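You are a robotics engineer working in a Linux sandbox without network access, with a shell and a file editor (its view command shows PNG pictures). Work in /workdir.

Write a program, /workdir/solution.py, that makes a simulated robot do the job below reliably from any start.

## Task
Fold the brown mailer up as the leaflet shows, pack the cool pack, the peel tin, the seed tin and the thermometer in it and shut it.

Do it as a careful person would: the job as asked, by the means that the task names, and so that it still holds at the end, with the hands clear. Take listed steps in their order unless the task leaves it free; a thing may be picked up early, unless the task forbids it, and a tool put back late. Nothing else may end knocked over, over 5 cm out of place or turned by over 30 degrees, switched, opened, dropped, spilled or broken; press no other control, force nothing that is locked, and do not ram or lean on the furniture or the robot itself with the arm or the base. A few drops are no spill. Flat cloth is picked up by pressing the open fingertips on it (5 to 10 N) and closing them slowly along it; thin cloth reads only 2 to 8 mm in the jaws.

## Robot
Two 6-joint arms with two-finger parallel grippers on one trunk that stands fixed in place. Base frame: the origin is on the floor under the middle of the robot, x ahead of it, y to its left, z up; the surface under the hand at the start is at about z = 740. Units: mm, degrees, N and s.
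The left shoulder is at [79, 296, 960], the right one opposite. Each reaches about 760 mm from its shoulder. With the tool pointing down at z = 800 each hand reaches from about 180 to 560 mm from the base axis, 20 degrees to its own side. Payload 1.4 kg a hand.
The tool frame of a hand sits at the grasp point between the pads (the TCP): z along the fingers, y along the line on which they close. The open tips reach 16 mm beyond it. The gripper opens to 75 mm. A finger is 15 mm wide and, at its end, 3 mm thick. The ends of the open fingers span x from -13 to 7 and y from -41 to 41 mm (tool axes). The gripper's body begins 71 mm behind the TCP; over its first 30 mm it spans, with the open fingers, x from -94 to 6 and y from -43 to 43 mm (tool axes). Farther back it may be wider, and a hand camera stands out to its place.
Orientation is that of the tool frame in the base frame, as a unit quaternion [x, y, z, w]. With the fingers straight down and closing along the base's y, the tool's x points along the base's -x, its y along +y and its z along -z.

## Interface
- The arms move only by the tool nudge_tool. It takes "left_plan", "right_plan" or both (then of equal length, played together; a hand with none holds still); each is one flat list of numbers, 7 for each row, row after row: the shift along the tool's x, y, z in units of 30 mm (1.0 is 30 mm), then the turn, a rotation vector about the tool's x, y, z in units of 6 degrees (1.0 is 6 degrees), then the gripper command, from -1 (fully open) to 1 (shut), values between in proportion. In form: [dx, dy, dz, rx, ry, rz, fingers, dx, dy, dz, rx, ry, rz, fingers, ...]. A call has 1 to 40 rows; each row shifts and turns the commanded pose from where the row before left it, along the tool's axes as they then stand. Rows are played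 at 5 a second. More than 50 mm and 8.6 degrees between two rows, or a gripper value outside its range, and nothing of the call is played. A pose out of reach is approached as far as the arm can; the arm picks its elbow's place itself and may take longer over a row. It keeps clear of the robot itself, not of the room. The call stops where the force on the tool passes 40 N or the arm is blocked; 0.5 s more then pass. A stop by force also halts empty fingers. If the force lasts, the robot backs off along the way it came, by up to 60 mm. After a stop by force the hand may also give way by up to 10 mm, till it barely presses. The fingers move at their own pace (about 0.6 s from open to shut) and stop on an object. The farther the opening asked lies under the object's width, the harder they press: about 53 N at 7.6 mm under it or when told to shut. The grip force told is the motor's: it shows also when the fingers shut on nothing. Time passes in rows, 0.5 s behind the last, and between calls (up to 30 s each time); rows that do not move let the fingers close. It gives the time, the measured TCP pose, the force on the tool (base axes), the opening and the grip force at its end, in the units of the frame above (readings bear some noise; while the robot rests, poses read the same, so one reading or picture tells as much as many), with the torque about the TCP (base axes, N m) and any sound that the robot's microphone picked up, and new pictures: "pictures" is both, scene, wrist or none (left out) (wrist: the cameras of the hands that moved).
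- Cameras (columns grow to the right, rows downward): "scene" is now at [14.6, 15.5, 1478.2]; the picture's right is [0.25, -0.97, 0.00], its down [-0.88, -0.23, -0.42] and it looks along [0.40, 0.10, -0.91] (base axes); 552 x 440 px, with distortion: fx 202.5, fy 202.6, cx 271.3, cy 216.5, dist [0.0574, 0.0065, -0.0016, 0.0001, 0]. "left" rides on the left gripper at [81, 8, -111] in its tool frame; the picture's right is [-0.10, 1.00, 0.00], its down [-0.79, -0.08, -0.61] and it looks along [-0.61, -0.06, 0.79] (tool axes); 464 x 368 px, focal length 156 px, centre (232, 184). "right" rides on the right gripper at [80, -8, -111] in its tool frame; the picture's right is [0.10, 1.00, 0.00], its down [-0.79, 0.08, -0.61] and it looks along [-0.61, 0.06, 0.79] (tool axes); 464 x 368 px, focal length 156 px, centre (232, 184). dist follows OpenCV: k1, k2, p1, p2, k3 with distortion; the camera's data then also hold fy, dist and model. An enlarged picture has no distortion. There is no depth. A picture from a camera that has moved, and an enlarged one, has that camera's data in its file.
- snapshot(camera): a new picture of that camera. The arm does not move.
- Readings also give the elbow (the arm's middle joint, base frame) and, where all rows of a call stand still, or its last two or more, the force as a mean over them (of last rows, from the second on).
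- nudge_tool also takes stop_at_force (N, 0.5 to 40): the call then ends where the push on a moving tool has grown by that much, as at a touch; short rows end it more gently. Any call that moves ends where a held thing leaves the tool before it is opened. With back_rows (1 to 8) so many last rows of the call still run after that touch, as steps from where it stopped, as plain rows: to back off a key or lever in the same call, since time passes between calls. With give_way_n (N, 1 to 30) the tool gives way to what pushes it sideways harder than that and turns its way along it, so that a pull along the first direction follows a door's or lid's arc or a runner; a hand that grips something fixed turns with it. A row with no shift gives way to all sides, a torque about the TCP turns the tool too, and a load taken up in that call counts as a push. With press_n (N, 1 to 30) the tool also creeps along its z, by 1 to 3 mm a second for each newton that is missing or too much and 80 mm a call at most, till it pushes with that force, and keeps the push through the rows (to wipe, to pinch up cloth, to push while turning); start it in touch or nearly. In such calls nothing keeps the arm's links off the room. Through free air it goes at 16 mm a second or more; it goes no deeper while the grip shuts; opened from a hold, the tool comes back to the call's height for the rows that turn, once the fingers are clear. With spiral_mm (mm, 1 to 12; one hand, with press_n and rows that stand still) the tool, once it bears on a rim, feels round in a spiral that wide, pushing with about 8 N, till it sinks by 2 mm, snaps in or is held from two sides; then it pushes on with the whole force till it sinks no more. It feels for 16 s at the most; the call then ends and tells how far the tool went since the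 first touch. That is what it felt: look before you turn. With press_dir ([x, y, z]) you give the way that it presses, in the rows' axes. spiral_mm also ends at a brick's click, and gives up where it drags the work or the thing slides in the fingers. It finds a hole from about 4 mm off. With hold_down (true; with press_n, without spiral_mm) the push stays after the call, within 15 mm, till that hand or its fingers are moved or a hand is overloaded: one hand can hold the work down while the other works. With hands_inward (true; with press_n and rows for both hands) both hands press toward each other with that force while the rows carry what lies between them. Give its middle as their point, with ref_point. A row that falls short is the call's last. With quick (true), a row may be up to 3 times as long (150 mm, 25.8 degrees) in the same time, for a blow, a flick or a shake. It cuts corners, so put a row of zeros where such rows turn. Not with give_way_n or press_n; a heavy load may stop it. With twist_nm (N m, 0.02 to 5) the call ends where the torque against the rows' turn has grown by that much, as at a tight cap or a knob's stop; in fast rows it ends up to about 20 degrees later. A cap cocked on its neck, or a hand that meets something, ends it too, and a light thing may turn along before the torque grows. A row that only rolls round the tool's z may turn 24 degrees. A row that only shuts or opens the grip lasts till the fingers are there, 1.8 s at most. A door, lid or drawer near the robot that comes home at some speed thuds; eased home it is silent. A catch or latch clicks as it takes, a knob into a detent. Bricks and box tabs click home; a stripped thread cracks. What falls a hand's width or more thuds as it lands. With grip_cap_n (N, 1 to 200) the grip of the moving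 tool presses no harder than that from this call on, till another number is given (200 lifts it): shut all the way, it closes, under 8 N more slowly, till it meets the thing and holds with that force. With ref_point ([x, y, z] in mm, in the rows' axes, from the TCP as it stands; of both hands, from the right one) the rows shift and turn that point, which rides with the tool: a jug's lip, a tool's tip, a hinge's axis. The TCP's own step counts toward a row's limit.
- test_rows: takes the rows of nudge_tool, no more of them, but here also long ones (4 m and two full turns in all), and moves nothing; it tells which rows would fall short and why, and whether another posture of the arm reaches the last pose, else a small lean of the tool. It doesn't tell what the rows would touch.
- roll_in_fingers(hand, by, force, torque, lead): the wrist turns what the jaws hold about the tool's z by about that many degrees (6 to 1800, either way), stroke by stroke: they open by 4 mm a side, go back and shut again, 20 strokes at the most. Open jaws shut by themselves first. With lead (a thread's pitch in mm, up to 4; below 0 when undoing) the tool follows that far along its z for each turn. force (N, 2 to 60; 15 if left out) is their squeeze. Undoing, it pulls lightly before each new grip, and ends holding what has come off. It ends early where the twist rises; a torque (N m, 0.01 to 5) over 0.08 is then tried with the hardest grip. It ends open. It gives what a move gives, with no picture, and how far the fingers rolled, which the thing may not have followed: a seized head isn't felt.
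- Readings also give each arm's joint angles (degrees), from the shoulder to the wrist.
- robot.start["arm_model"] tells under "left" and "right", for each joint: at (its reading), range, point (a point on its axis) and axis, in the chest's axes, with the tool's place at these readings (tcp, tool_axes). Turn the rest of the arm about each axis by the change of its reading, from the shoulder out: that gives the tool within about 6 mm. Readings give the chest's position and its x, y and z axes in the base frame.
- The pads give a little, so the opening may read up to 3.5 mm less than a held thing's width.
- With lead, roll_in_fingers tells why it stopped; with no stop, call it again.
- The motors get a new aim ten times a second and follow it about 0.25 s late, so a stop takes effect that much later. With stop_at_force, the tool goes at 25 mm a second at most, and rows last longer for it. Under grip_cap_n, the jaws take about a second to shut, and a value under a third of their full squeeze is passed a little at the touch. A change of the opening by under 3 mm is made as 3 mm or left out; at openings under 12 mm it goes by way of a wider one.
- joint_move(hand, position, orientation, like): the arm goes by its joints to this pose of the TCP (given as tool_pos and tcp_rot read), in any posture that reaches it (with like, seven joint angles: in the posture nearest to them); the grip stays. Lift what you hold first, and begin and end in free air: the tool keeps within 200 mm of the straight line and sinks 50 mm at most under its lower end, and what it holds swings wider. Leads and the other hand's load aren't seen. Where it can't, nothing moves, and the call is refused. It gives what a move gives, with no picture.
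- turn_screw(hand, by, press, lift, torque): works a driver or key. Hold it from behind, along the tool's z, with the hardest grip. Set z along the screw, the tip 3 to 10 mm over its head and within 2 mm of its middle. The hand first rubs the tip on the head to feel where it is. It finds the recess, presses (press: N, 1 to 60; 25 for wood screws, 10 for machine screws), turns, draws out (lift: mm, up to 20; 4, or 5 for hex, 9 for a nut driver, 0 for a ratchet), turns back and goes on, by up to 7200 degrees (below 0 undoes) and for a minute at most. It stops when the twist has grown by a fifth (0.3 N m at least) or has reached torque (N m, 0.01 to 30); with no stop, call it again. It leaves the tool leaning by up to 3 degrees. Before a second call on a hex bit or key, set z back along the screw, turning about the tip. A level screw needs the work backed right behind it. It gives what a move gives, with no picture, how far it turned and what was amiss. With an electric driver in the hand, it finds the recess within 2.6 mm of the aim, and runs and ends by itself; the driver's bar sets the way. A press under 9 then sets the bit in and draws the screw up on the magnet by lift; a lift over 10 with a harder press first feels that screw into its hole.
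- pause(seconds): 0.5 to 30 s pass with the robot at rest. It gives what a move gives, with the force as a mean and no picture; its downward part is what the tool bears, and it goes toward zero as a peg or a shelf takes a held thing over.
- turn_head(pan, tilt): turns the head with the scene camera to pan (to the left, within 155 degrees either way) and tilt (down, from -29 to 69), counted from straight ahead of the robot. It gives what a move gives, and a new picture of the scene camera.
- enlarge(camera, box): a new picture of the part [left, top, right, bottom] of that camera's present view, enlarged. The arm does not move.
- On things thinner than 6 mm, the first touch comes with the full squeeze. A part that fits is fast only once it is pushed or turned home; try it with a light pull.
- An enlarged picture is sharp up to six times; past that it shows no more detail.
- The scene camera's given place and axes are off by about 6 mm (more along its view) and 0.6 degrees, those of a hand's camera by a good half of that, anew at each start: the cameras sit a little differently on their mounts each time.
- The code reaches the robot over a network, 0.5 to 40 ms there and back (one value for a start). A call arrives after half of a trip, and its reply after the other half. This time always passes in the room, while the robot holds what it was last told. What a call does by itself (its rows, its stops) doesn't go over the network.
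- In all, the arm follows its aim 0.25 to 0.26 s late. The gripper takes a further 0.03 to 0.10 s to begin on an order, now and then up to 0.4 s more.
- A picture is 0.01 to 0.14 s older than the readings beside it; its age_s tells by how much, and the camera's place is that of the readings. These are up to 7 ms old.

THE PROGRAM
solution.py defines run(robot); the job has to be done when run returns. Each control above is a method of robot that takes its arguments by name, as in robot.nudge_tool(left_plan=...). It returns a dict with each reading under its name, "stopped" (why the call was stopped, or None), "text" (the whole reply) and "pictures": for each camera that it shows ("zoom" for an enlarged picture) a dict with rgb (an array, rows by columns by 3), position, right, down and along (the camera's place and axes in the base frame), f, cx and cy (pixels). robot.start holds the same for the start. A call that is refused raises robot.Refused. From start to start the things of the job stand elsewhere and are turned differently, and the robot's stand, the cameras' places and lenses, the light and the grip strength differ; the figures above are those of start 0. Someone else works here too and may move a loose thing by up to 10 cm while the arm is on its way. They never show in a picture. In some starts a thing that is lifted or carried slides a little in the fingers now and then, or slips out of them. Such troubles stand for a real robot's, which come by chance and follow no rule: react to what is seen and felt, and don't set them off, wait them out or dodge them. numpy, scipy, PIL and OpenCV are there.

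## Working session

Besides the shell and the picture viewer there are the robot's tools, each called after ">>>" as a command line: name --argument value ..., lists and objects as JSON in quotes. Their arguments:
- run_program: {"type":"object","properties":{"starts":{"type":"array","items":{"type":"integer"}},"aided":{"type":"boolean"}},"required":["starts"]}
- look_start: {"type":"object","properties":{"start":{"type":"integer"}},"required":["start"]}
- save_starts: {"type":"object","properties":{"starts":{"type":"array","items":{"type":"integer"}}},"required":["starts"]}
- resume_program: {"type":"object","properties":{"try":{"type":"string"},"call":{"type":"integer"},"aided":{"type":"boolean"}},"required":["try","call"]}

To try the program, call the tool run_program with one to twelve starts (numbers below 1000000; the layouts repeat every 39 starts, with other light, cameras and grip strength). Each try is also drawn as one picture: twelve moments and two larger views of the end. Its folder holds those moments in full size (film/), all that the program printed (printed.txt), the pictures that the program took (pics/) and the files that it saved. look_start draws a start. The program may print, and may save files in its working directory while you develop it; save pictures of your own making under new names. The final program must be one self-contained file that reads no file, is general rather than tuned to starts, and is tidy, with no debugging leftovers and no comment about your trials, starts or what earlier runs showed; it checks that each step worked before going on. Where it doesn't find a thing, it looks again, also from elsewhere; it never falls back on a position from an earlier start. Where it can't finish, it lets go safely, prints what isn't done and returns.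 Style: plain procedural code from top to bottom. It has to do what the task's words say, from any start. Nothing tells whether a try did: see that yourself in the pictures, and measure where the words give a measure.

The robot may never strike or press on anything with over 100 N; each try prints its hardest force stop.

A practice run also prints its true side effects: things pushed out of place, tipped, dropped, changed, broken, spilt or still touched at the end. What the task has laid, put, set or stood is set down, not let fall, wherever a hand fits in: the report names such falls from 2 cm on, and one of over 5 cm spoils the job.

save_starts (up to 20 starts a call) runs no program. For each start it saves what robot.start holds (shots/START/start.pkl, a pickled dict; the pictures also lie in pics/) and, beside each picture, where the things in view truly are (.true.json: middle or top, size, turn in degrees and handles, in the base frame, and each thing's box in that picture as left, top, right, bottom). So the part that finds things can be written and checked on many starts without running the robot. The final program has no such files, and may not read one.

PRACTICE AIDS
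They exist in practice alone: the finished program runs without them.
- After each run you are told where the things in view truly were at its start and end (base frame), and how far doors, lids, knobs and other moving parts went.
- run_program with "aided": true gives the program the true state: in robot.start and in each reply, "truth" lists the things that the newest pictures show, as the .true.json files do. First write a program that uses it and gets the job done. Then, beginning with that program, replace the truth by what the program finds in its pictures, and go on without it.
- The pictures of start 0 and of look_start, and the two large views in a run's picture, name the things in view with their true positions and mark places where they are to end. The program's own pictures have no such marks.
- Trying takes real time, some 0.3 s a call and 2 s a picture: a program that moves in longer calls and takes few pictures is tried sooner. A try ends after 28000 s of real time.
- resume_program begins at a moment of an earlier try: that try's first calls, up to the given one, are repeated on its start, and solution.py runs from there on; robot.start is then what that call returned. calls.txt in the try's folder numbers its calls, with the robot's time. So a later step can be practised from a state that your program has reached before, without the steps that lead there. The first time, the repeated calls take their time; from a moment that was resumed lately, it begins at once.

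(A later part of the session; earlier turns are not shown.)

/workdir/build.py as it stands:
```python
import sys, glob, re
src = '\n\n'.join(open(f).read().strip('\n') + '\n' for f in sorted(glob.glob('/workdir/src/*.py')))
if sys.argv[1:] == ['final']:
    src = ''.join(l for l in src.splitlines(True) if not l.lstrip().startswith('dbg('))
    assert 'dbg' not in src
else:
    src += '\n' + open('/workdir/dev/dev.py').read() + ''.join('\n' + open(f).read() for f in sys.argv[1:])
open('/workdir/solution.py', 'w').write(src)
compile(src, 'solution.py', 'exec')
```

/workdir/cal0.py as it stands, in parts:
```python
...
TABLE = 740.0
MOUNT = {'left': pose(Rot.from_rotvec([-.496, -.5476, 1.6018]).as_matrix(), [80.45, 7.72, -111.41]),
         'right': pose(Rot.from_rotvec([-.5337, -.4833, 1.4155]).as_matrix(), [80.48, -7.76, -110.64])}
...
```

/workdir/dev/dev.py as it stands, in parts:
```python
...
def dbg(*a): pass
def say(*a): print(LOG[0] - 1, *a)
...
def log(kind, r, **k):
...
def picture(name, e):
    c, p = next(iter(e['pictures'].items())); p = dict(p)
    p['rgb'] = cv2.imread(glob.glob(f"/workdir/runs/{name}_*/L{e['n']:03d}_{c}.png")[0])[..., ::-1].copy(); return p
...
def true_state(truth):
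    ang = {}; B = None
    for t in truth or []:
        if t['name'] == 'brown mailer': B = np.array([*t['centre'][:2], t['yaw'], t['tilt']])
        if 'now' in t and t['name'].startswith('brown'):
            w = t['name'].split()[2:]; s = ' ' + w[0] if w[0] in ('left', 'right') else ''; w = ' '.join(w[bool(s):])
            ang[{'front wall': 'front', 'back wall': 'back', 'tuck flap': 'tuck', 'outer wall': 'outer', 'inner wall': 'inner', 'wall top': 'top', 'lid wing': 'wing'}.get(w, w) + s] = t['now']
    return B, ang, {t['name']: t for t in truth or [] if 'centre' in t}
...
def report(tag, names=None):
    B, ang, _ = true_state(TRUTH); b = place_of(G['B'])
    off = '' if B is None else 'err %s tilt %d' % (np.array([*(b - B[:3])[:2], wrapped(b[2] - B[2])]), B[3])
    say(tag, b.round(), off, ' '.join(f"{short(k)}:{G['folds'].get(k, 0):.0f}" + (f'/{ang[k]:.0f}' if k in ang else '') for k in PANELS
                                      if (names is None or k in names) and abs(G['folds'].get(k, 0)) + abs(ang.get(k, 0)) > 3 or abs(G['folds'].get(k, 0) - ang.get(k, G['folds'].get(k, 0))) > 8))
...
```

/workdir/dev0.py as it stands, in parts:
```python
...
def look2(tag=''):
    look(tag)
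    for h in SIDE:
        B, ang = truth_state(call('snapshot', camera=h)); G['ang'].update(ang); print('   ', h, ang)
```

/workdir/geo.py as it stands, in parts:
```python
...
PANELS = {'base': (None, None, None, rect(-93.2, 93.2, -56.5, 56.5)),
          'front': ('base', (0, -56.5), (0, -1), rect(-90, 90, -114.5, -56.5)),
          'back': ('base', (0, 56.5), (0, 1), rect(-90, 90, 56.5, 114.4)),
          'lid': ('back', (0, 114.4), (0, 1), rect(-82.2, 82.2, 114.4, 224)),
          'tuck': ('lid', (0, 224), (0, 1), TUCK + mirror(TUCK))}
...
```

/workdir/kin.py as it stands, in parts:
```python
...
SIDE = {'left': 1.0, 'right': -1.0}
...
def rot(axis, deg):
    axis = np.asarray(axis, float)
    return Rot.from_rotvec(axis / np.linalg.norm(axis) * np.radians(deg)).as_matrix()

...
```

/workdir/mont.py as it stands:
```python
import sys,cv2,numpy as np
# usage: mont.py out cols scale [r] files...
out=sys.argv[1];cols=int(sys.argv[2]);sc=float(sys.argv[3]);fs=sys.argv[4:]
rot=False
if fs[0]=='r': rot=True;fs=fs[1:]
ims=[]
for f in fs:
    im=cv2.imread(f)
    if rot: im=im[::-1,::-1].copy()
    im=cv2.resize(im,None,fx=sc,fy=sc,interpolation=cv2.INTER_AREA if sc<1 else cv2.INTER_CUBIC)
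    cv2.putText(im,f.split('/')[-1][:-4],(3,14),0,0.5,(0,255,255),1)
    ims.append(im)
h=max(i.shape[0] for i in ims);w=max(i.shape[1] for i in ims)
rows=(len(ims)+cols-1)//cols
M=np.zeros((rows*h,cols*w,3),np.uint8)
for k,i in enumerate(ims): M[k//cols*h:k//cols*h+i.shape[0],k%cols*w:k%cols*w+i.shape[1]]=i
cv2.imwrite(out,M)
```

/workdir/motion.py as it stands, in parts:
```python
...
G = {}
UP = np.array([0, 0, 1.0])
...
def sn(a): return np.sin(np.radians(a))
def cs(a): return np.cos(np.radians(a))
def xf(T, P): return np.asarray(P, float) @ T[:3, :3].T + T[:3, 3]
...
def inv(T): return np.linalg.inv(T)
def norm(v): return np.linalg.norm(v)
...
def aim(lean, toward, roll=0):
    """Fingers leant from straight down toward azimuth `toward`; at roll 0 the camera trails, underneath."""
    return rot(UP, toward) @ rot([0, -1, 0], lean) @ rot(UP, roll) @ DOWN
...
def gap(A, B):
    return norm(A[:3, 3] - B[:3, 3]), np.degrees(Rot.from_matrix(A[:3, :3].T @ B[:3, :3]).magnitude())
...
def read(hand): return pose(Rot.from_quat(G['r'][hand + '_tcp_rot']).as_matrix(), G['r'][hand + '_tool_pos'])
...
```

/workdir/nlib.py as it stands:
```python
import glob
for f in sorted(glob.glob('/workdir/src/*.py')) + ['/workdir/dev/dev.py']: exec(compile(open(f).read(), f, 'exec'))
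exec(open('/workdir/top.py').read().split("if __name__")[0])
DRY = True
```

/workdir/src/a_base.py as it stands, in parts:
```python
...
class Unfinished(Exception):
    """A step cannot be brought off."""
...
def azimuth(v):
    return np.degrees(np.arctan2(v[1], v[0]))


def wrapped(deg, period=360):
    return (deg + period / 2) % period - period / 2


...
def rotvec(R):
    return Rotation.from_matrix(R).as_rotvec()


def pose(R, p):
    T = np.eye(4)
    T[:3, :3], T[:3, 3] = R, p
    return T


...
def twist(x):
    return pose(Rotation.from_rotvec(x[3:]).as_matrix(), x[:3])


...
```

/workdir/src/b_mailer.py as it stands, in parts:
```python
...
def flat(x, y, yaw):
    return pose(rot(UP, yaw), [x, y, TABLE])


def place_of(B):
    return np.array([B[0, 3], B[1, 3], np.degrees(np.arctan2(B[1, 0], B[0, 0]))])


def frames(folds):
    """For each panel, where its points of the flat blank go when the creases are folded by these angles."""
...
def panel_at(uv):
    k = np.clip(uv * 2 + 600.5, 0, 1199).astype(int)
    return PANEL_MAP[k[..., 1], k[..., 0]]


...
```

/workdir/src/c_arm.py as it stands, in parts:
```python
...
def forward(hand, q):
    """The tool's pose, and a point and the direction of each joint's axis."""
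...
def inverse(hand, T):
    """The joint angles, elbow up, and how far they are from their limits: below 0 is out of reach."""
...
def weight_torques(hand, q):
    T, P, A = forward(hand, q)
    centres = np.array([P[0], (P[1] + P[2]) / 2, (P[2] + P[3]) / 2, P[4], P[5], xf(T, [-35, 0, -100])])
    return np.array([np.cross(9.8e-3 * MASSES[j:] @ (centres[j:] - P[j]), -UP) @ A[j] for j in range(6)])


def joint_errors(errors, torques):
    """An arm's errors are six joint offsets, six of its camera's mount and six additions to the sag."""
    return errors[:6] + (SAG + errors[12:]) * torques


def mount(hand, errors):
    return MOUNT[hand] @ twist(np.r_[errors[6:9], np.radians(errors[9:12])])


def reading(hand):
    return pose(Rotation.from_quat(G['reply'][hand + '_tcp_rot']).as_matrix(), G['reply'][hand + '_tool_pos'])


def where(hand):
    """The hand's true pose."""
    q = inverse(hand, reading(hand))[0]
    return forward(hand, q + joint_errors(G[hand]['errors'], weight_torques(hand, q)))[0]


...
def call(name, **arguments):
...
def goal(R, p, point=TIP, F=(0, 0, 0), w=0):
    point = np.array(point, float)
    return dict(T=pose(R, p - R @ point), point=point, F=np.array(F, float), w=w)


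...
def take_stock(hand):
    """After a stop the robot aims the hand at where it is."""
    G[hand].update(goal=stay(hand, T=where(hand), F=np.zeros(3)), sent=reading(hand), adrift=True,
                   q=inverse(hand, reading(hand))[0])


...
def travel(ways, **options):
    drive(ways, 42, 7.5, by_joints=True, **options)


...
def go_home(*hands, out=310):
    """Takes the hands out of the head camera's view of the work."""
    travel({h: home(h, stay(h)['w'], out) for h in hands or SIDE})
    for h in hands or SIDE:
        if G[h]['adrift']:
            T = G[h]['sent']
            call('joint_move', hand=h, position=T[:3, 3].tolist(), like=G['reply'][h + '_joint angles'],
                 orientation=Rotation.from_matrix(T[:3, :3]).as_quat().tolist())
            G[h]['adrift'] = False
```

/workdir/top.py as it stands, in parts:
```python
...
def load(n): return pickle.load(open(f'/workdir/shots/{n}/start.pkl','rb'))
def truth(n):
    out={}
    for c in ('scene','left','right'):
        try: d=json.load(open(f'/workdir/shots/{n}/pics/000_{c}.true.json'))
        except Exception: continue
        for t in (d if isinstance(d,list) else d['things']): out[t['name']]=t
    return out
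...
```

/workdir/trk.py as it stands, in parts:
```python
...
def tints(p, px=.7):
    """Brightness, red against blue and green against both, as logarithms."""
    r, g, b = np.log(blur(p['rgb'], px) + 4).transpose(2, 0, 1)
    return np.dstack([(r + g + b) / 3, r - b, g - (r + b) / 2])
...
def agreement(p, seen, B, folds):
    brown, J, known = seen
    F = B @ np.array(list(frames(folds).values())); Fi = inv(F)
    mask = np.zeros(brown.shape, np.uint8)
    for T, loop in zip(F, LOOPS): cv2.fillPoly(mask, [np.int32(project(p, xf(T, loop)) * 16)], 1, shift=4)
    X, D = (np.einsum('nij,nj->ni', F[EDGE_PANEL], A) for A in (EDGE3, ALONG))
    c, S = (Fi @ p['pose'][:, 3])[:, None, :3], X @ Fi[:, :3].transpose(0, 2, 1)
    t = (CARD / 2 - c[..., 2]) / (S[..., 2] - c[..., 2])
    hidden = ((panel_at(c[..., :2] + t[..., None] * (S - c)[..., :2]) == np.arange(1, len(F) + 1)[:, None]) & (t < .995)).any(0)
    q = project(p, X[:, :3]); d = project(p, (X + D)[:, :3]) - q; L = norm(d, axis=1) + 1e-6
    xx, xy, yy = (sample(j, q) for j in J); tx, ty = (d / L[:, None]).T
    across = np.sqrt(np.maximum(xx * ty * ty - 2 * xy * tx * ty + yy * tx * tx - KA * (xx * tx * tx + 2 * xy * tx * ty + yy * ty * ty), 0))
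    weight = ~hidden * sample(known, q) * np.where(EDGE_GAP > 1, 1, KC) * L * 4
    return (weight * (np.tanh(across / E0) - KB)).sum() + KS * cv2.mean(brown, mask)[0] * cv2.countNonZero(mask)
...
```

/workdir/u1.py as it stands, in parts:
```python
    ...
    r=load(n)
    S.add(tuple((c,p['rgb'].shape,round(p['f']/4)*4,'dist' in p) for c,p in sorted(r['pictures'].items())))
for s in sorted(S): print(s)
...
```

```bash
cd /workdir; cat > src/d_sight.py <<'EOF'
# ---------------------------------------------------------------- pictures

def camera(p):
    return pose(Rotation.from_matrix(np.transpose([p['right'], p['down'], p['along']])).as_matrix(), p['position'])


def project(p, X):
    """The pixels of points in a picture."""
    d = xf(inv(p['pose']), X)
    return d[..., :2] / np.maximum(d[..., 2:], 1) * p['f'] + [p['cx'] - .5, p['cy'] - .5]


def on_table(p):
    """The point of the table's plane that each pixel shows."""
    rows, cols = np.indices(p['rgb'].shape[:2]) + .5
    d = np.dstack([(cols - p['cx']) / p['f'], (rows - p['cy']) / p['f'], np.ones_like(cols)]) @ p['pose'][:3, :3].T
    return p['pose'][:3, 3] + d * (TABLE - p['pose'][2, 3]) / np.minimum(d[..., 2:], -.01)


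def zoom(centre, radius):
    """The head camera's picture of what lies within that radius of a point."""
    head = G['head']
    size = np.array(head['rgb'].shape[1::-1])
    half = size * np.clip(head['f'] * radius / xf(inv(head['pose']), centre)[2] / size[0], 1 / 12, .49)
    middle = np.clip(project(head, centre), half, size - half)
    p = call('enlarge', camera='scene', box=[*(middle - half), *(middle + half)])['pictures']['zoom']
    return dict(p, pose=camera(p) @ G['eye'])


def overview():
    return zoom([430, 0, TABLE], 740)


def hand_view(hand):
    p = call('snapshot', camera=hand)['pictures'][hand]
    return dict(p, pose=where(hand) @ mount(hand, G[hand]['errors']))


def blur(image, px):
    return cv2.GaussianBlur(np.float32(image), (0, 0), px)


def sample(image, q):
    return map_coordinates(image, [q[..., 1], q[..., 0]], order=1)


def grid(*ranges):
    return np.stack(np.meshgrid(*ranges, indexing='ij'), -1).reshape(-1, len(ranges))


def tints(p):
    """Brightness, red against blue and green against both, as logarithms."""
    r, g, b = np.log(blur(p['rgb'], .7) + 4).transpose(2, 0, 1)
    return np.dstack([(r + g + b) / 3, r - b, g - (r + b) / 2])


def arms_in(p):
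    """The pixels in which an arm may be."""
    mask = np.zeros(p['rgb'].shape[:2], np.uint8)
    for hand in SIDE:
        T, P, _ = forward(hand, inverse(hand, reading(hand))[0])
        fingers, rod = xf(T, [[0, -25, -10], [0, 25, -10]]), xf(T, [[0, 0, -118], [85, 0, -114]])
        for a, b, r in (P[2], P[3], 55), (P[3], P[4], 60), (P[5], xf(T, [-44, 0, -70]), 64), (*fingers, 30), (*rod, 22):
            for c in np.linspace(a, b, 8):
                cv2.circle(mask, project(p, c).astype(int), int(r * p['f'] / max(xf(inv(p['pose']), c)[2], 60)), 1, -1)
    return mask > 0


def against_table(p):
    """The tints, counted from those of the bare table in the same picture."""
    t = tints(p)
    bare = (on_table(p)[..., 0] > G['edge'] + 6) & (abs(t[..., :2] - G['grey'][:2]) < [.7, .15]).all(2)
    return t - (np.median(t[bare], 0) if bare.sum() > 500 else G['grey'])


def survey_table(p):
    """Finds the table's colour and its near edge."""
    t, X, arms = tints(p), on_table(p), arms_in(p)
    middle = t[(abs(X[..., 0] - 480) < 110) & (abs(X[..., 1]) < 520) & ~arms]
    G['grey'] = np.median(middle[abs(middle[:, 1] - np.percentile(middle[:, 1], 25)) < .1], 0)
    bare = (abs(t[..., :2] - G['grey'][:2]) < [.5, .13]).all(2)
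    xs = np.arange(440, 160, -4)
    q = project(p, grid(xs, np.arange(-520, 521, 5), [TABLE]))
    share = sample(np.float32(bare & ~arms), q).reshape(len(xs), -1).sum(1) / sample(np.float32(~arms), q).reshape(len(xs), -1).sum(1)
    G['edge'] = next((x for x, s in zip(xs, share) if s < .3), xs[-1])


def gathered(p, image, points, places):
    """For many places (x, y, yaw) of a set of points, the mean of an image at those points."""
    (u, v, z), x, y, c, s = points.T, places[:, :1], places[:, 1:2], cs(places[:, 2:]), sn(places[:, 2:])
    return sample(image, project(p, np.dstack([x + c * u - s * v, y + s * u + c * v, TABLE + z + 0 * x]))).mean(1)


def edge_strength(J, q, d):
    """How plain an edge is at the pixels q that runs in the directions d."""
    xx, xy, yy = (sample(j, q) for j in J)
    tx, ty = np.moveaxis(d, -1, 0) / (norm(d, axis=-1) + 1e-6)
    across, along = xx * ty * ty - 2 * xy * tx * ty + yy * tx * tx, xx * tx * tx + 2 * xy * tx * ty + yy * ty * ty
    return np.sqrt(np.maximum(across - .3 * along, 0))


def edge_tensor(t):
    gx, gy = (cv2.Sobel(t[..., :2], -1, *d, scale=1 / 8) for d in ((1, 0), (0, 1)))
    return [blur((a * b).sum(2), 1.2) for a, b in ((gx, gx), (gx, gy), (gy, gy))]


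# ---------------------------------------------------------------- finding the mailer and the angles of its creases

LOOPS = [np.array([(u, v, CARD / 2) for u, v in panel[3]]) for panel in PANELS.values()]
EDGE_AT = np.c_[EDGE, np.full(len(EDGE), CARD / 2), np.ones(len(EDGE))]
EDGE_ALONG = np.c_[-EDGE_OUT[:, 1], EDGE_OUT[:, 0], np.zeros((len(EDGE), 2))]


def card_points(folds):
    """Points spread over the card as it is folded."""
    P = grid(np.arange(-207, 208, 18), np.arange(-108, 271, 18), [CARD / 2])
    return np.concatenate([xf(F, P[panel_at(P[:, :2]) == i + 1]) for i, F in enumerate(frames(folds).values())])


def evidence(p):
    """What speaks for card at each pixel, the edges there, and whether the pixel is free of the arms."""
    t = against_table(p)
    brown = np.clip((t[..., 1] - .22) / .1, -1, 1)
    arms = cv2.morphologyEx(np.uint8((brown < -.3) & arms_in(p)), cv2.MORPH_OPEN, np.ones((5, 5)))
    known = 1 - blur(cv2.dilate(arms, np.ones((7, 7))), 1)
    return brown * known * np.where(on_table(p)[..., 0] > G['edge'] + 6, 1, brown < 0), edge_tensor(t), known


def agreement(p, seen, B, folds):
    """How well the outline and the visible edges of the mailer, so placed and folded, match a picture."""
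    brown, J, known = seen
    F = B @ np.array(list(frames(folds).values()))
    mask = np.zeros(brown.shape, np.uint8)
    for T, loop in zip(F, LOOPS):
        cv2.fillPoly(mask, [np.int32(project(p, xf(T, loop)) * 16)], 1, shift=4)
    X, D = (np.einsum('nij,nj->ni', F[EDGE_PANEL], A) for A in (EDGE_AT, EDGE_ALONG))
    eye, S = (inv(F) @ p['pose'][:, 3])[:, None, :3], X @ inv(F)[:, :3].transpose(0, 2, 1)
    t = (CARD / 2 - eye[..., 2]) / (S[..., 2] - eye[..., 2])
    met = panel_at(eye[..., :2] + t[..., None] * (S - eye)[..., :2]) == np.arange(1, len(F) + 1)[:, None]
    q = project(p, X[:, :3])
    d = project(p, (X + D)[:, :3]) - q
    weight = ~(met & (t < .995)).any(0) * sample(known, q) * np.where(EDGE_GAP > 1, 4, 1.2) * norm(d, axis=1)
    return weight @ (np.tanh(edge_strength(J, q, d) / .09) - .4) + .15 * cv2.mean(brown, mask)[0] * cv2.countNonZero(mask)


def fit_mailer(p, seen, B, folds, free):
    """The place and folds that match best; free gives the creases that may have changed, each with its range."""
    names = list(free)
    start = np.r_[place_of(B), [folds.get(name, 0) for name in names]]
    low, high = np.array([(-1e4, 1e4)] * 3 + list(free.values())).T
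    ways = list(np.diag([1, 1, .5] + [1] * len(names)))
    ways += [ways[3 + names.index(PANELS[name][0])] - ways[3 + i] for i, name in enumerate(names)
             if PANELS[name][0] in names and PANELS[name][2] == PANELS[PANELS[name][0]][2]]

    def state(x):
        return flat(*x[:3]), {**folds, **dict(zip(names, x[3:]))}

    def scan(x, way, steps):
        return max(np.unique(np.clip(x + np.outer(steps, way), low, high), axis=0),
                   key=lambda x: agreement(p, seen, *state(x)) - 3 * np.log(1 + ((x - start)[3:] / 10) ** 2).sum())

    x = start
    for step in 4, 2, 1.5, .7, .3:
        for _ in range(12):
            before = x
            for way in ways[:3]:
                x = scan(x, way, step * np.arange(-2, 3))
            if (x == before).all():
                break
        for way in ways[3:] if step < 4 else []:
            x = scan(x, way, np.arange(-99, 100, 3) if step > 1 else step * np.arange(-4, 5))
    return state(x)


def search_mailer(p, turns):
    """Looks for the mailer all over the table, turned by up to so many degrees from how it lay."""
    places = grid(np.arange(220, 640, 16), np.arange(-320, 360, 16), place_of(G['B'])[2] + np.arange(-turns, turns + 1, 9))
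    brown, points = blur(evidence(p)[0], 2), card_points(G['folds'])
    G['B'] = flat(*places[np.concatenate([gathered(p, brown, points, part) for part in np.array_split(places, 30)]).argmax()])


def mailer_view():
    X = xf(G['B'], card_points(G['folds']))
    middle = (X.min(0) + X.max(0)) / 2
    return zoom(middle, 1.25 * norm(X - middle, axis=1).max() + 40)


def look(free=None):
    """Measures where the mailer is and how the free creases stand."""
    for turns in 27, 180, 180, 0:
        p = mailer_view()
        seen = evidence(p)
        B, folds = fit_mailer(p, seen, G['B'], G['folds'], free or {})
        points, place = card_points(folds), place_of(B)[None]
        cover = gathered(p, seen[0], points, place)[0] / (gathered(p, abs(seen[0]), points, place)[0] + .02)
        dbg(cover < .85 and say('COVER %.2f' % cover))
        if cover > .7:
            moved_by = gap(B, G['B'])
            G.update(B=B, folds=folds)
            dbg(report('look', free))
            return moved_by
        if turns:
            go_home(out=480)
            search_mailer(overview(), turns)
    raise Unfinished('the mailer is not to be found')
EOF
cat > src/e_calibrate.py <<'EOF'
# ---------------------------------------------------------------- calibrating the arms and cameras on the flat blank

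FINGER_ENDS = np.array([[6, -39, 15.5], [6, 39, 15.5]])
SPREAD = np.array([1, 1, 1, 2, 2, 2, 3, 3, 3, .35, .35, .35, 1e-3, .04, .1, .3, .4, .5])  # of an arm's errors


def fit_outline(p, B):
    """The camera's pose in the flat blank's frame, the weights of that pose, and the share of the outline matched."""
    rgb, C, free = p['rgb'].astype(float), inv(B) @ p['pose'], EDGE_GAP > 8
    warm, bright = blur(rgb[..., 0] - np.exp(G['grey'][1]) * rgb[..., 2], .6), rgb.sum(2)
    X = np.c_[EDGE[free], np.full(free.sum(), CARD)]

    def pixels(points, change=np.zeros(6)):
        return project(dict(p, pose=C @ twist(change)), points)

    for reach in 24, 16, 10, 6, 4, 3, 3:
        q = pixels(X)
        n = (pixels(X + EDGE_ALONG[free, :3] / 2) - q) @ [[0, 1], [-1, 0]]
        n /= norm(n, axis=1)[:, None] + 1e-9
        offsets = np.arange(-reach - 3, reach + 3.1, .5)
        Q = q[:, None] + n[:, None] * offsets[:, None]
        c, light = (map_coordinates(image, [Q[..., 1], Q[..., 0]], order=1, mode='nearest') for image in (warm, bright))
        step = (c[:, 4:-8] - c[:, 8:-4]) * (light[:, 12:] > .45 * light[:, :-12])
        best = step[:, 1:-1].argmax(1) + 1
        a, b, c = (step[np.arange(len(q)), best + k] for k in (-1, 0, 1))
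        off = offsets[6:-6][best] + .5 * np.clip(.5 * (a - c) / np.minimum(a - 2 * b + c, -1e-6), -1, 1)
        shown = (xf(inv(C), X)[:, 2] > 20) & ((q > 3) & (q < np.array(rgb.shape[1::-1]) - 4)).all(1)
        found = shown & (b > .25 * np.percentile(b, 80))
        J = np.transpose([((pixels(X, d) - q) * n).sum(1) / d.sum() for d in np.diag([.1] * 3 + [1e-3] * 3)])
        x = np.zeros(6)
        for k in range(1, 9):
            w = found / (1 + ((off - J @ x) / max(.35, reach / 3 / k)) ** 2) ** 2
            H = J.T @ (J * w[:, None]) + np.diag([1e-3] * 3 + [20] * 3) * reach
            x = np.linalg.solve(H, J.T @ (w * off))
        C = C @ twist(x)
    weights = inv(np.linalg.cholesky(.6 * inv(H) + np.diag([.5] * 3 + [np.radians(.08)] * 3) ** 2))
    return C, weights, (found & (abs(off - J @ x) < 1)).sum() / max(shown.sum(), 100)


def finger_end(p, guess):
    """The pixel of a dark fingertip near where it is expected, or None."""
    scale = p['f'] / 156.5
    left, top = np.round(guess - 11 * scale).astype(int).clip(0)
    part = blur(p['rgb'].mean(2), .8)[top:int(guess[1] + 11 * scale), left:int(guess[0] + 11 * scale)]
    dark, light = np.percentile(part, 4), np.median(part[:len(part) // 4])
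    labels = cv2.connectedComponents(np.uint8(part < (dark + light) / 2))[1]
    rows, cols = np.nonzero(labels == max(labels[-1], key=lambda k: k and (labels == k).sum()))
    if light > dark + 15 and rows.min() > 0:
        return np.array([left + cols[rows < rows.min() + 2 * scale].mean(), top + rows.min() - .5])


def hand_views(hand):
    """Pictures of the blank from several postures, and where the fingertips are in that camera."""
    s, views, close = SIDE[hand], [], []
    x, y = np.clip(G['B'][:2, 3], (340, -130), (440, 130))
    for dx, dy, z, turn, lean, toward in ((0, 90, 850, -10, 10, -40), (20, 0, 820, -70, 25, -70), (-30, 30, 820, 30, 20, -20),
                                          (0, 70, 830, -110, 25, -100), (30, -10, 850, -30, 35, -50)):
        R = rot([sn(s * toward), -cs(s * toward), 0], lean) @ aim(0, s * turn)
        travel({hand: goal(R, [x + dx, y + s * dy, z], (0, 0, 0), w=75)}, settle=1)
        C, weights, share = fit_outline(hand_view(hand), G['B'])
        dbg(share < .5 and say('view', hand, '%.2f' % share))
        if share > .35:
            q = inverse(hand, reading(hand))[0]
            views.append((hand, q, weight_torques(hand, q), C, weights))
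        if z < 840:
            close.append(call('enlarge', camera=hand, box=[168, 113, 296, 214.5])['pictures']['zoom'])
    go_home(hand)
    p = dict(close[0], rgb=np.max([c['rgb'] for c in close], 0), pose=MOUNT[hand])
    ends = [(hand, p, X, finger_end(p, project(p, X))) for X in FINGER_ENDS]
    return views, [end for end in ends if end[3] is not None]


def calibrate():
    """Finds the errors of both arms and of the head camera; tells whether the blank lay still for it."""
    (views, ends), (more_views, more_ends) = hand_views('left'), hand_views('right')
    if look()[0] > 4 or min(len(views), len(more_views)) < 3:
        return False

    def unpack(x):
        return flat(*place_of(G['B']) + x[:3] * [12, 12, 2]), {'left': x[3:21] * SPREAD, 'right': x[21:] * SPREAD}

    def misfit(x):
        (B, errors), rest = unpack(x), [x]
        for hand, q, torques, C, weights in views + more_views:
            E = inv(B @ C) @ forward(hand, q + joint_errors(errors[hand], torques))[0] @ mount(hand, errors[hand])
            rest.append(weights @ np.r_[E[:3, 3], rotvec(E[:3, :3])])
        for hand, p, X, pixel in ends + more_ends:
            rest.append((project(dict(p, pose=mount(hand, errors[hand])), X) - pixel) * 450 / p['f'])
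        return np.concatenate(rest)

    p = mailer_view()
    C = fit_outline(p, G['B'])[0]
    best = least_squares(misfit, np.zeros(39), loss='soft_l1', f_scale=2.5)
    G['B'], errors = unpack(best.x)
    G['eye'] = inv(camera(p)) @ G['B'] @ C
    for hand in SIDE:
        G[hand]['errors'] = errors[hand]
    dbg(say('calibrated', len(views + more_views), len(ends + more_ends), 'cost %.0f' % best.cost, 'eye', G['eye'][:3, 3], np.degrees(rotvec(G['eye'][:3, :3])), errors['left'][:6], errors['right'][:6]))
    dbg(report('cal'))
    return True
EOF
cat > src/z_run.py <<'EOF'
# ---------------------------------------------------------------- the job

def begin(robot):
    G.update(robot=robot, reply=robot.start, heard='', eye=np.eye(4), B=flat(400, 0, 0), folds={}, things={})
    dbg(log('start', robot.start))
    for hand in SIDE:
        G[hand] = dict(goal=goal(np.eye(3), UP, w=75), errors=np.zeros(18), trailing=np.zeros(6))
        take_stock(hand)
    go_home(out=480)
    head = call('turn_head', pan=0, tilt=60)['pictures']['scene']
    G['head'] = dict(head, pose=camera(head))
    p = overview()
    survey_table(p)
    search_mailer(p, 180)
    dbg(say('edge', G['edge'], 'grey', G['grey'] * 100))
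    look()
EOF
sed -i "s/size = np.array(head\['rgb'\].shape\[1::-1\])/size = head['size']/" src/d_sight.py
sed -i "s/G\['head'\] = dict(head, pose=camera(head))/G['head'] = dict(head, pose=camera(head), size=np.array(head['rgb'].shape[1::-1]))/" src/z_run.py
cat > u2.py <<'EOF'
exec(open('nlib.py').read())
def undist(p):
    K=np.array([[p['f'],0,p['cx']-.5],[0,p['fy'],p['cy']-.5],[0,0,1]]); K2=K.copy(); K2[:2]*=1.4; K2[1,1]=K2[0,0]
    m=cv2.initUndistortRectifyMap(K,np.array(p['dist']),None,K2,(773,616),cv2.CV_32FC1)
    return dict(p,rgb=cv2.remap(p['rgb'],*m,cv2.INTER_CUBIC),f=K2[0,0],cx=K2[0,2]+.5,cy=K2[1,2]+.5,pose=camera(p))
if __name__=='__main__':
  for n in range(39):
    G['reply']=r=load(n); p=undist(r['pictures']['scene']); G.update(B=flat(400,0,0),folds={}); t0=time.time()
    survey_table(p); search_mailer(p,180); t=truth(n)['brown mailer']
    print(n,G['edge'],G['grey']*100,place_of(G['B'])[:2]-t['centre'][:2],wrapped(place_of(G['B'])[2]-t['yaw']).round(),'%.1f'%(time.time()-t0),end=' | ' if n%2==0 else '\n')
EOF
python3 u2.py
```

```text
0 164 [453.9  21.    6.4] [ -9. -12.] -2.0 5.5 | 1 264 [486.4  23.7   2.1] [22.  0.] -2.0 5.0
2 164 [466.9  24.3   5. ] [11. -9.] -1.0 4.6 | 3 216 [451.4  28.1   5.2] [ 11. -19.] 4.0 4.6
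4 264 [461.6  32.2   4.6] [13. -1.] 4.0 4.2 | 5 192 [483.5  28.3   3.5] [-62. -24.] -126.0 4.2
6 420 [458.5  18.    4.8] [-59. -17.] 129.0 4.4 | 7 288 [446.2  29.1   7. ] [-22.   9.] 3.0 4.5
8 188 [467.4  25.    3.3] [ 8. 12.] 1.0 3.8 | 9 200 [456.7  26.    4. ] [ 5. 14.] 0.0 4.1
10 296 [460.8  27.6   3.5] [  4. -20.] 4.0 3.5 | 11 192 [451.7  29.4   7.6] [-18.  12.] -2.0 3.9
12 248 [464.8  33.1   6.5] [ 0. -9.] 2.0 2.9 | 13 304 [465.4  25.    5.1] [ 4. -5.] -4.0 3.4
14 300 [469.2  27.9   4.1] [-9. 17.] 1.0 3.8 | 15 196 [448.7  25.3   4.4] [-12.  -3.] 1.0 3.9
16 188 [467.5  21.9   4.6] [5. 3.] -1.0 4.3 | 17 256 [455.   35.4   7.4] [ 9. 10.] 0.0 4.5
18 220 [456.2  23.    5. ] [ 11. -14.] 4.0 3.9 | 19 208 [475.4  29.7   4.8] [ 9. -6.] 5.0 3.7
20 184 [449.5  28.5   3.8] [ 8. 13.] 2.0 3.9 | 21 208 [453.4  30.1   7. ] [7. 7.] -5.0 4.3
22 344 [453.4  26.    4. ] [1. 2.] 0.0 4.1 | 23 164 [464.2  21.7   4.7] [13. -1.] -2.0 4.6
24 252 [456.4  25.7   5. ] [-3. -8.] 0.0 4.7 | 25 308 [459.3  22.8   7.3] [  5. -13.] -1.0 4.8
26 208 [473.4  34.7   4.8] [10. -5.] 1.0 4.8 | 27 192 [461.1  33.4   6.9] [ 9. -7.] -1.0 4.8
28 248 [464.1  25.    4.5] [-10. -19.] -1.0 4.1 | 29 244 [475.1  25.    3.7] [ -6. -16.] -4.0 4.6
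30 196 [467.2  25.7   6.6] [-11.   4.] -1.0 3.9 | 31 252 [455.5  19.2   6.1] [2. 6.] 2.0 4.1
32 264 [461.4  29.6   5.1] [10.  2.] -1.0 5.0 | 33 192 [468.3  21.9   4.9] [ 0. -3.] -2.0 4.4
34 204 [458.6  28.    6.1] [ -2. -17.] 3.0 3.9 | 35 192 [480.5  25.2   2.3] [17. 10.] -2.0 4.1
36 196 [452.5  30.6   4.3] [  25. -101.] -114.0 4.5 | 37 296 [459.4  34.6   4.8] [-14.  28.] -1.0 5.2
38 200 [459.1  26.2   5.6] [1. 9.] -1.0 5.1 | 
```

```bash
cd /workdir; cat > x1.py <<'EOF'
def run(robot):
    begin(robot)
    p=overview(); T=true_state(TRUTH)[2]
    names=['cool pack','peel tin','seed tin','thermometer']
    for n in names: zoom(T[n]['centre'],150)
    print(calibrate())
    look()
    for n in names:
        c=np.array(T[n]['centre']); h='left' if c[1]>0 else 'right'
        a=azimuth(c-[60,300*SIDE[h],0])
        travel({h:goal(aim(25,a),c+70*UP,w=75)},settle=1); hand_view(h)
    go_home()
EOF
python3 build.py x1.py
```

```text
(no output)
```

>>> run_program --starts '[6,14,22,36]' --aided true

```text
start 6: the program ran to its end; ended at 74 s after 51 calls; force stops 0; side effects: none; picture: runs/069_start6/film.png
truly, at the start (base frame, mm): brown mailer middle [391.0, 145.0, 741.0], turned 96.0 degrees; cool pack middle [575.0, 318.0, 749.0], turned 32.0 degrees; brown mailer inside top [387.0, 145.0, 743.0], turned 96.0 degrees; peel tin middle [382.0, 452.0, 749.0], turned 134.0 degrees; seed tin middle [307.0, -107.0, 749.0], turned 5.0 degrees; thermometer middle [576.0, -106.0, 748.0], turned 179.0 degrees; brown mailer right back ear middle [294.0, 250.0, 741.0], turned to 0.0 degrees (shut 90.0, open 0.0); brown mailer left lid wing middle [233.0, 23.0, 741.0], turned to 0.0 degrees (shut 90.0, open 0.0); brown mailer left back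 ear middle [320.0, 21.0, 741.0], turned to 0.0 degrees (shut 90.0, open 0.0); brown mailer right wall top middle [373.0, 299.0, 741.0], turned to 0.0 degrees (shut 90.0, open 0.0); brown mailer right outer wall middle [377.0, 267.0, 741.0], turned to -0.0 degrees (shut 90.0, open 0.0); brown mailer right inner wall middle [370.0, 330.0, 741.0], turned to 0.0 degrees (shut 90.0, open 0.0); brown mailer right lid wing middle [210.0, 228.0, 741.0], turned to 0.0 degrees (shut 90.0, open 0.0); brown mailer left wall top middle [408.0, -9.0, 741.0], turned to 0.0 degrees (shut 90.0, open 0.0); brown mailer left outer wall middle [405.0, 23.0, 741.0], turned to -0.0 degrees (shut 90.0, open 0.0); brown mailer right front ear middle [462.0, 269.0, 741.0], turned to -0.0 degrees (shut 90.0, open 0.0)
truly, at the end (base frame, mm): brown mailer middle [391.0, 145.0, 741.0], turned 96.0 degrees; cool pack middle [575.0, 318.0, 749.0], turned 32.0 degrees; brown mailer inside top [387.0, 145.0, 743.0], turned 96.0 degrees; peel tin middle [382.0, 452.0, 749.0], turned 134.0 degrees; seed tin middle [307.0, -107.0, 749.0], turned 5.0 degrees; thermometer middle [576.0, -106.0, 748.0], turned 179.0 degrees; brown mailer right back ear middle [294.0, 250.0, 741.0], turned to 0.0 degrees (shut 90.0, open 0.0); brown mailer right wall top middle [373.0, 299.0, 741.0], turned to 0.0 degrees (shut 90.0, open 0.0); brown mailer right inner wall middle [370.0, 330.0, 741.0], turned to 0.0 degrees (shut 90.0, open 0.0); brown mailer right outer wall middle [377.0, 267.0, 741.0], turned to -0.0 degrees (shut 90.0, open 0.0); brown mailer right lid wing middle [210.0, 228.0, 741.0], turned to 0.0 degrees (shut 90.0, open 0.0); brown mailer right front ear middle [462.0, 269.0, 741.0], turned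 to -0.0 degrees (shut 90.0, open 0.0); brown mailer back wall middle [306.0, 135.0, 741.0], turned to -0.0 degrees (shut 90.0, open 0.0); brown mailer lid middle [223.0, 126.0, 741.0], turned to -0.0 degrees (shut 90.0, open 0.0); brown mailer front wall middle [476.0, 155.0, 741.0], turned to 0.0 degrees (shut 90.0, open 0.0); brown mailer tuck flap middle [143.0, 117.0, 741.0], turned to -0.0 degrees (shut 90.0, open 0.0)
truly, parts that move: brown mailer right back ear turns from 90 (shut) to 0 (open) degrees: 0 at the start, 0 to 0 on the way, 0 at the end; brown mailer left lid wing turns from 90 (shut) to 0 (open) degrees: 0 at the start, 0 to 0 on the way, 0 at the end; brown mailer left back ear turns from 90 (shut) to 0 (open) degrees: 0 at the start, 0 to 0 on the way, 0 at the end; brown mailer right wall top turns from 90 (shut) to 0 (open) degrees: 0 at the start, 0 to 0 on the way, 0 at the end; brown mailer right outer wall turns from 90 (shut) to 0 (open) degrees: -0 at the start, -0 to -0 on the way, -0 at the end; brown mailer right inner wall turns from 90 (shut) to 0 (open) degrees: 0 at the start, 0 to 0 on the way, 0 at the end; brown mailer right lid wing turns from 90 (shut) to 0 (open) degrees: 0 at the start, 0 to 0 on the way, 0 at the end; brown mailer left wall top turns from 90 (shut) to 0 (open) degrees: 0 at the start, 0 to 0 on the way, 0 at the end
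5 edge 196 grey [470.4  18.3   4.9]
6 COVER 0.74
6 look [383. 147.  96.] err [-7.7  1.8  0.4] tilt 0 
40 COVER 0.74
40 look [383. 146.  96.] err [-7.7  1.5  0.4] tilt 0 
41 calibrated 10 4 cost 62 eye [ 6.  -0.3  1.9] [ 0.4 -1.3 -1.9] [-2.1 -0.3  0.4  1.7  0.9  2. ] [ 2.4  0.6 -1.2 -1.3  1.4 -0.3]
41 cal [384. 158.  99.] err [-7.1 12.7  2.6] tilt 0 
True
42 COVER 0.75
42 look [385. 157.  99.] err [-5.6 12.   2.6] tilt 0

start 14: the program ran to its end; ended at 75 s after 51 calls; force stops 0; side effects: none; picture: runs/069_start14/film.png
truly, at the start (base frame, mm): brown mailer middle [485.0, -81.0, 741.0], turned 143.0 degrees; cool pack middle [591.0, 151.0, 749.0], turned 30.0 degrees; brown mailer inside top [482.0, -84.0, 743.0], turned 143.0 degrees; peel tin middle [426.0, 287.0, 749.0], turned 79.0 degrees; seed tin middle [353.0, -461.0, 749.0], turned -169.0 degrees; thermometer middle [672.0, -282.0, 748.0], turned 36.0 degrees; brown mailer tuck flap middle [334.0, -280.0, 741.0], turned to -0.0 degrees (shut 90.0, open 0.0); brown mailer lid middle [382.0, -216.0, 741.0], turned to -0.0 degrees (shut 90.0, open 0.0); brown mailer right lid wing middle [300.0, -154.0, 741.0], turned to 0.0 degrees (shut 90.0, open 0.0); brown mailer back wall middle [433.0, -149.0, 741.0], turned to -0.0 degrees (shut 90.0, open 0.0); brown mailer right back ear middle [342.0, -78.0, 741.0], turned to 0.0 degrees (shut 90.0, open 0.0); brown mailer left lid wing middle [464.0, -279.0, 741.0], turned to 0.0 degrees (shut 90.0, open 0.0); brown mailer left back ear middle [525.0, -217.0, 741.0], turned to 0.0 degrees (shut 90.0, open 0.0); brown mailer right outer wall middle [387.0, -7.0, 741.0], turned to -0.0 degrees (shut 90.0, open 0.0); brown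 mailer right wall top middle [361.0, 13.0, 741.0], turned to 0.0 degrees (shut 90.0, open 0.0); brown mailer right inner wall middle [336.0, 32.0, 741.0], turned to 0.0 degrees (shut 90.0, open 0.0)
truly, at the end (base frame, mm): brown mailer middle [485.0, -81.0, 741.0], turned 143.0 degrees; cool pack middle [591.0, 151.0, 749.0], turned 30.0 degrees; brown mailer inside top [482.0, -84.0, 743.0], turned 143.0 degrees; peel tin middle [426.0, 287.0, 749.0], turned 79.0 degrees; seed tin middle [353.0, -461.0, 749.0], turned -169.0 degrees; thermometer middle [672.0, -282.0, 748.0], turned 36.0 degrees; brown mailer tuck flap middle [334.0, -280.0, 741.0], turned to -0.0 degrees (shut 90.0, open 0.0); brown mailer lid middle [382.0, -216.0, 741.0], turned to -0.0 degrees (shut 90.0, open 0.0); brown mailer right lid wing middle [300.0, -154.0, 741.0], turned to 0.0 degrees (shut 90.0, open 0.0); brown mailer left lid wing middle [464.0, -279.0, 741.0], turned to 0.0 degrees (shut 90.0, open 0.0); brown mailer back wall middle [433.0, -149.0, 741.0], turned to -0.0 degrees (shut 90.0, open 0.0); brown mailer right back ear middle [342.0, -78.0, 741.0], turned to 0.0 degrees (shut 90.0, open 0.0); brown mailer left back ear middle [525.0, -217.0, 741.0], turned to 0.0 degrees (shut 90.0, open 0.0); brown mailer right inner wall middle [336.0, 32.0, 741.0], turned to 0.0 degrees (shut 90.0, open 0.0); brown mailer right front ear middle [444.0, 56.0, 741.0], turned to -0.0 degrees (shut 90.0, open 0.0); brown mailer right wall top middle [361.0, 13.0, 741.0], turned to 0.0 degrees (shut 90.0, open 0.0)
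truly, parts that move: brown mailer tuck flap turns from 90 (shut) to 0 (open) degrees: -0 at the start, -0 to -0 on the way, -0 at the end; brown mailer lid turns from 90 (shut) to 0 (open) degrees: -0 at the start, -0 to -0 on the way, -0 at the end; brown mailer right lid wing turns from 90 (shut) to 0 (open) degrees: 0 at the start, 0 to 0 on the way, 0 at the end; brown mailer back wall turns from 90 (shut) to 0 (open) degrees: -0 at the start, -0 to -0 on the way, -0 at the end; brown mailer right back ear turns from 90 (shut) to 0 (open) degrees: 0 at the start, 0 to 0 on the way, 0 at the end; brown mailer left lid wing turns from 90 (shut) to 0 (open) degrees: 0 at the start, 0 to 0 on the way, 0 at the end; brown mailer left back ear turns from 90 (shut) to 0 (open) degrees: 0 at the start, 0 to 0 on the way, 0 at the end; brown mailer right outer wall turns from 90 (shut) to 0 (open) degrees: -0 at the start, -0 to -0 on the way, -0 at the end
5 edge 300 grey [474.7  28.5   4.3]
6 look [486. -67. 143.] err [ 1.4 13.7  0.3] tilt 0 
40 look [486. -67. 143.] err [ 1.4 14.4  0.3] tilt 0 
41 calibrated 10 4 cost 40 eye [ 8.9 -5.2 14.8] [-0.3  0.1 -0.1] [ 0.8 -0.2 -0.2 -0.7  3.6 -0.2] [-0.3 -0.5 -0.  -1.5 -1.9 -0.8]
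41 cal [487. -76. 143.] err [2.1 4.9 0.2] tilt 0 
True
42 look [488. -76. 143.] err [2.8 4.6 0.2] tilt 0 
48 TILTED right 6

start 22: the program ran to its end; ended at 71 s after 51 calls; force stops 0; side effects: none; picture: runs/069_start22/film.png
truly, at the start (base frame, mm): brown mailer middle [491.0, 126.0, 741.0], turned -117.0 degrees; cool pack middle [465.0, 388.0, 749.0], turned -63.0 degrees; brown mailer inside top [494.0, 124.0, 743.0], turned -117.0 degrees; peel tin middle [591.0, 403.0, 749.0], turned -72.0 degrees; seed tin middle [416.0, -138.0, 749.0], turned 22.0 degrees; thermometer middle [488.0, -252.0, 748.0], turned -174.0 degrees; brown mailer right inner wall middle [407.0, -41.0, 741.0], turned to 0.0 degrees (shut 90.0, open 0.0); brown mailer right wall top middle [422.0, -13.0, 741.0], turned to 0.0 degrees (shut 90.0, open 0.0); brown mailer right outer wall middle [436.0, 16.0, 741.0], turned to -0.0 degrees (shut 90.0, open 0.0); brown mailer right front ear middle [364.0, 61.0, 741.0], turned to -0.0 degrees (shut 90.0, open 0.0); brown mailer right back ear middle [515.0, -14.0, 741.0], turned to 0.0 degrees (shut 90.0, open 0.0); brown mailer front wall middle [414.0, 164.0, 741.0], turned to 0.0 degrees (shut 90.0, open 0.0); brown mailer right lid wing middle [597.0, -43.0, 741.0], turned to 0.0 degrees (shut 90.0, open 0.0); brown mailer back wall middle [567.0, 88.0, 741.0], turned to -0.0 degrees (shut 90.0, open 0.0); brown mailer lid middle [642.0, 50.0, 741.0], turned to -0.0 degrees (shut 90.0, open 0.0); brown mailer left front ear middle [467.0, 266.0, 741.0], turned to -0.0 degrees (shut 90.0, open 0.0)
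truly, at the end (base frame, mm): brown mailer middle [491.0, 126.0, 741.0], turned -117.0 degrees; cool pack middle [465.0, 388.0, 749.0], turned -63.0 degrees; brown mailer inside top [494.0, 124.0, 743.0], turned -117.0 degrees; peel tin middle [591.0, 403.0, 749.0], turned -72.0 degrees; seed tin middle [416.0, -138.0, 749.0], turned 22.0 degrees; thermometer middle [488.0, -252.0, 748.0], turned -174.0 degrees; brown mailer left front ear middle [467.0, 266.0, 741.0], turned to -0.0 degrees (shut 90.0, open 0.0); brown mailer front wall middle [414.0, 164.0, 741.0], turned to 0.0 degrees (shut 90.0, open 0.0); brown mailer left outer wall middle [545.0, 236.0, 741.0], turned to -0.0 degrees (shut 90.0, open 0.0); brown mailer right front ear middle [364.0, 61.0, 741.0], turned to -0.0 degrees (shut 90.0, open 0.0); brown mailer left wall top middle [560.0, 264.0, 741.0], turned to 0.0 degrees (shut 90.0, open 0.0); brown mailer left inner wall middle [574.0, 293.0, 741.0], turned to 0.0 degrees (shut 90.0, open 0.0); brown mailer right inner wall middle [407.0, -41.0, 741.0], turned to 0.0 degrees (shut 90.0, open 0.0); brown mailer right wall top middle [422.0, -13.0, 741.0], turned to 0.0 degrees (shut 90.0, open 0.0); brown mailer right outer wall middle [436.0, 16.0, 741.0], turned to -0.0 degrees (shut 90.0, open 0.0); brown mailer left back ear middle [617.0, 191.0, 741.0], turned to 0.0 degrees (shut 90.0, open 0.0)
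truly, parts that move: brown mailer right inner wall turns from 90 (shut) to 0 (open) degrees: 0 at the start, 0 to 0 on the way, 0 at the end; brown mailer right wall top turns from 90 (shut) to 0 (open) degrees: 0 at the start, 0 to 0 on the way, 0 at the end; brown mailer right outer wall turns from 90 (shut) to 0 (open) degrees: -0 at the start, -0 to -0 on the way, -0 at the end; brown mailer right front ear turns from 90 (shut) to 0 (open) degrees: -0 at the start, -0 to -0 on the way, -0 at the end; brown mailer right back ear turns from 90 (shut) to 0 (open) degrees: 0 at the start, 0 to 0 on the way, 0 at the end; brown mailer front wall turns from 90 (shut) to 0 (open) degrees: 0 at the start, 0 to 0 on the way, 0 at the end; brown mailer right lid wing turns from 90 (shut) to 0 (open) degrees: 0 at the start, 0 to 0 on the way, 0 at the end; brown mailer back wall turns from 90 (shut) to 0 (open) degrees: -0 at the start, -0 to -0 on the way, -0 at the end
5 edge 340 grey [456.9  26.    4.1]
6 look [ 480.  124. -116.] err [-11.3  -2.    1. ] tilt 0 
27 TILTED right 2
40 look [ 480.  123. -116.] err [-11.3  -3.    1. ] tilt 0 
41 calibrated 10 4 cost 83 eye [-1.1  1.1 14.5] [ 0.4 -0.2 -0. ] [-1.2 -0.4  0.3  0.4 -2.   1.3] [ 0.7  0.5 -0.9  0.8  1.2 -2.3]
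41 cal [ 485.  127. -116.] err [-6.   0.7  1. ] tilt 0 
True
42 look [ 486.  127. -116.] err [-4.9  0.7  1. ] tilt 0

start 36: the program crashed; ended at 30 s after 15 calls; force stops 0; side effects: none; picture: runs/069_start36/film.png
truly, at the start (base frame, mm): brown mailer middle [339.0, 85.0, 741.0], turned 132.0 degrees; cool pack middle [418.0, 430.0, 749.0], turned -39.0 degrees; brown mailer inside top [336.0, 83.0, 743.0], turned 132.0 degrees; peel tin middle [375.0, 343.0, 749.0], turned -175.0 degrees; seed tin middle [435.0, -315.0, 749.0], turned 71.0 degrees; thermometer middle [432.0, -232.0, 748.0], turned -71.0 degrees; brown mailer right front ear middle [325.0, 227.0, 741.0], turned to -0.0 degrees (shut 90.0, open 0.0); brown mailer right wall top middle [235.0, 200.0, 741.0], turned to 0.0 degrees (shut 90.0, open 0.0); brown mailer right outer wall middle [257.0, 176.0, 741.0], turned to -0.0 degrees (shut 90.0, open 0.0); brown mailer right inner wall middle [214.0, 224.0, 741.0], turned to 0.0 degrees (shut 90.0, open 0.0); brown mailer front wall middle [402.0, 143.0, 741.0], turned to 0.0 degrees (shut 90.0, open 0.0); brown mailer left lid wing middle [282.0, -106.0, 741.0], turned to 0.0 degrees (shut 90.0, open 0.0); brown mailer lid middle [214.0, -28.0, 741.0], turned to -0.0 degrees (shut 90.0, open 0.0); brown mailer left back ear middle [354.0, -56.0, 741.0], turned to 0.0 degrees (shut 90.0, open 0.0); brown mailer back wall middle [276.0, 28.0, 741.0], turned to -0.0 degrees (shut 90.0, open 0.0); brown mailer right back ear middle [200.0, 114.0, 741.0], turned to 0.0 degrees (shut 90.0, open 0.0)
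truly, at the end (base frame, mm): brown mailer middle [339.0, 85.0, 741.0], turned 132.0 degrees; cool pack middle [418.0, 430.0, 749.0], turned -39.0 degrees; brown mailer inside top [336.0, 83.0, 743.0], turned 132.0 degrees; peel tin middle [375.0, 343.0, 749.0], turned -175.0 degrees; seed tin middle [435.0, -315.0, 749.0], turned 71.0 degrees; thermometer middle [432.0, -232.0, 748.0], turned -71.0 degrees; brown mailer right front ear middle [325.0, 227.0, 741.0], turned to -0.0 degrees (shut 90.0, open 0.0); brown mailer right inner wall middle [214.0, 224.0, 741.0], turned to 0.0 degrees (shut 90.0, open 0.0); brown mailer right wall top middle [235.0, 200.0, 741.0], turned to 0.0 degrees (shut 90.0, open 0.0); brown mailer right outer wall middle [257.0, 176.0, 741.0], turned to -0.0 degrees (shut 90.0, open 0.0); brown mailer front wall middle [402.0, 143.0, 741.0], turned to 0.0 degrees (shut 90.0, open 0.0); brown mailer left lid wing middle [282.0, -106.0, 741.0], turned to 0.0 degrees (shut 90.0, open 0.0); brown mailer right back ear middle [200.0, 114.0, 741.0], turned to 0.0 degrees (shut 90.0, open 0.0); brown mailer tuck flap middle [154.0, -82.0, 741.0], turned to -0.0 degrees (shut 90.0, open 0.0); brown mailer left back ear middle [354.0, -56.0, 741.0], turned to 0.0 degrees (shut 90.0, open 0.0)
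truly, parts that move: brown mailer right front ear turns from 90 (shut) to 0 (open) degrees: -0 at the start, -0 to -0 on the way, -0 at the end; brown mailer right wall top turns from 90 (shut) to 0 (open) degrees: 0 at the start, 0 to 0 on the way, 0 at the end; brown mailer right outer wall turns from 90 (shut) to 0 (open) degrees: -0 at the start, -0 to -0 on the way, -0 at the end; brown mailer right inner wall turns from 90 (shut) to 0 (open) degrees: 0 at the start, 0 to 0 on the way, 0 at the end; brown mailer front wall turns from 90 (shut) to 0 (open) degrees: 0 at the start, 0 to 0 on the way, 0 at the end; brown mailer left lid wing turns from 90 (shut) to 0 (open) degrees: 0 at the start, 0 to 0 on the way, 0 at the end; brown mailer lid turns from 90 (shut) to 0 (open) degrees: -0 at the start, -0 to -0 on the way, -0 at the end; brown mailer left back ear turns from 90 (shut) to 0 (open) degrees: 0 at the start, 0 to 0 on the way, 0 at the end
5 edge 196 grey [448.1  31.6   4.6]
6 COVER 0.70
9 COVER 0.70
12 COVER 0.70
15 COVER 0.70
Traceback (most recent call last):
  File "solution.py", line 810, in run
    begin(robot)
    ~~~~~^^^^^^^
  File "solution.py", line 748, in begin
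    look()
    ~~~~^^
  File "solution.py", line 628, in look
    raise Unfinished('the mailer is not to be found')
<run_path>.Unfinished: the mailer is not to be found
```

```bash
cd /workdir; ls runs/069_start6 | tr '\n' ' '; python3 mont.py tmp/m.png 3 1 runs/069_start6/L005_zoom.png runs/069_start6/L040_zoom.png runs/069_start36/L006_zoom.png runs/069_start22/L005_zoom.png runs/069_start14/L005_zoom.png runs/069_start6/L004_scene.png
```

```text
L000_left.png L000_right.png L000_scene.png L004_scene.png L005_zoom.png L006_zoom.png L007_zoom.png L008_zoom.png L009_zoom.png L010_zoom.png L011_zoom.png L013_left.png L015_left.png L016_zoom.png L018_left.png L019_zoom.png L021_left.png L022_zoom.png L024_left.png L027_right.png L029_right.png L030_zoom.png L032_right.png L033_zoom.png L035_right.png L036_zoom.png L038_right.png L040_zoom.png L041_zoom.png L042_zoom.png L044_left.png L046_left.png L048_right.png L050_right.png calls.txt film film.png log.pkl pics printed.txt solution.py 
```

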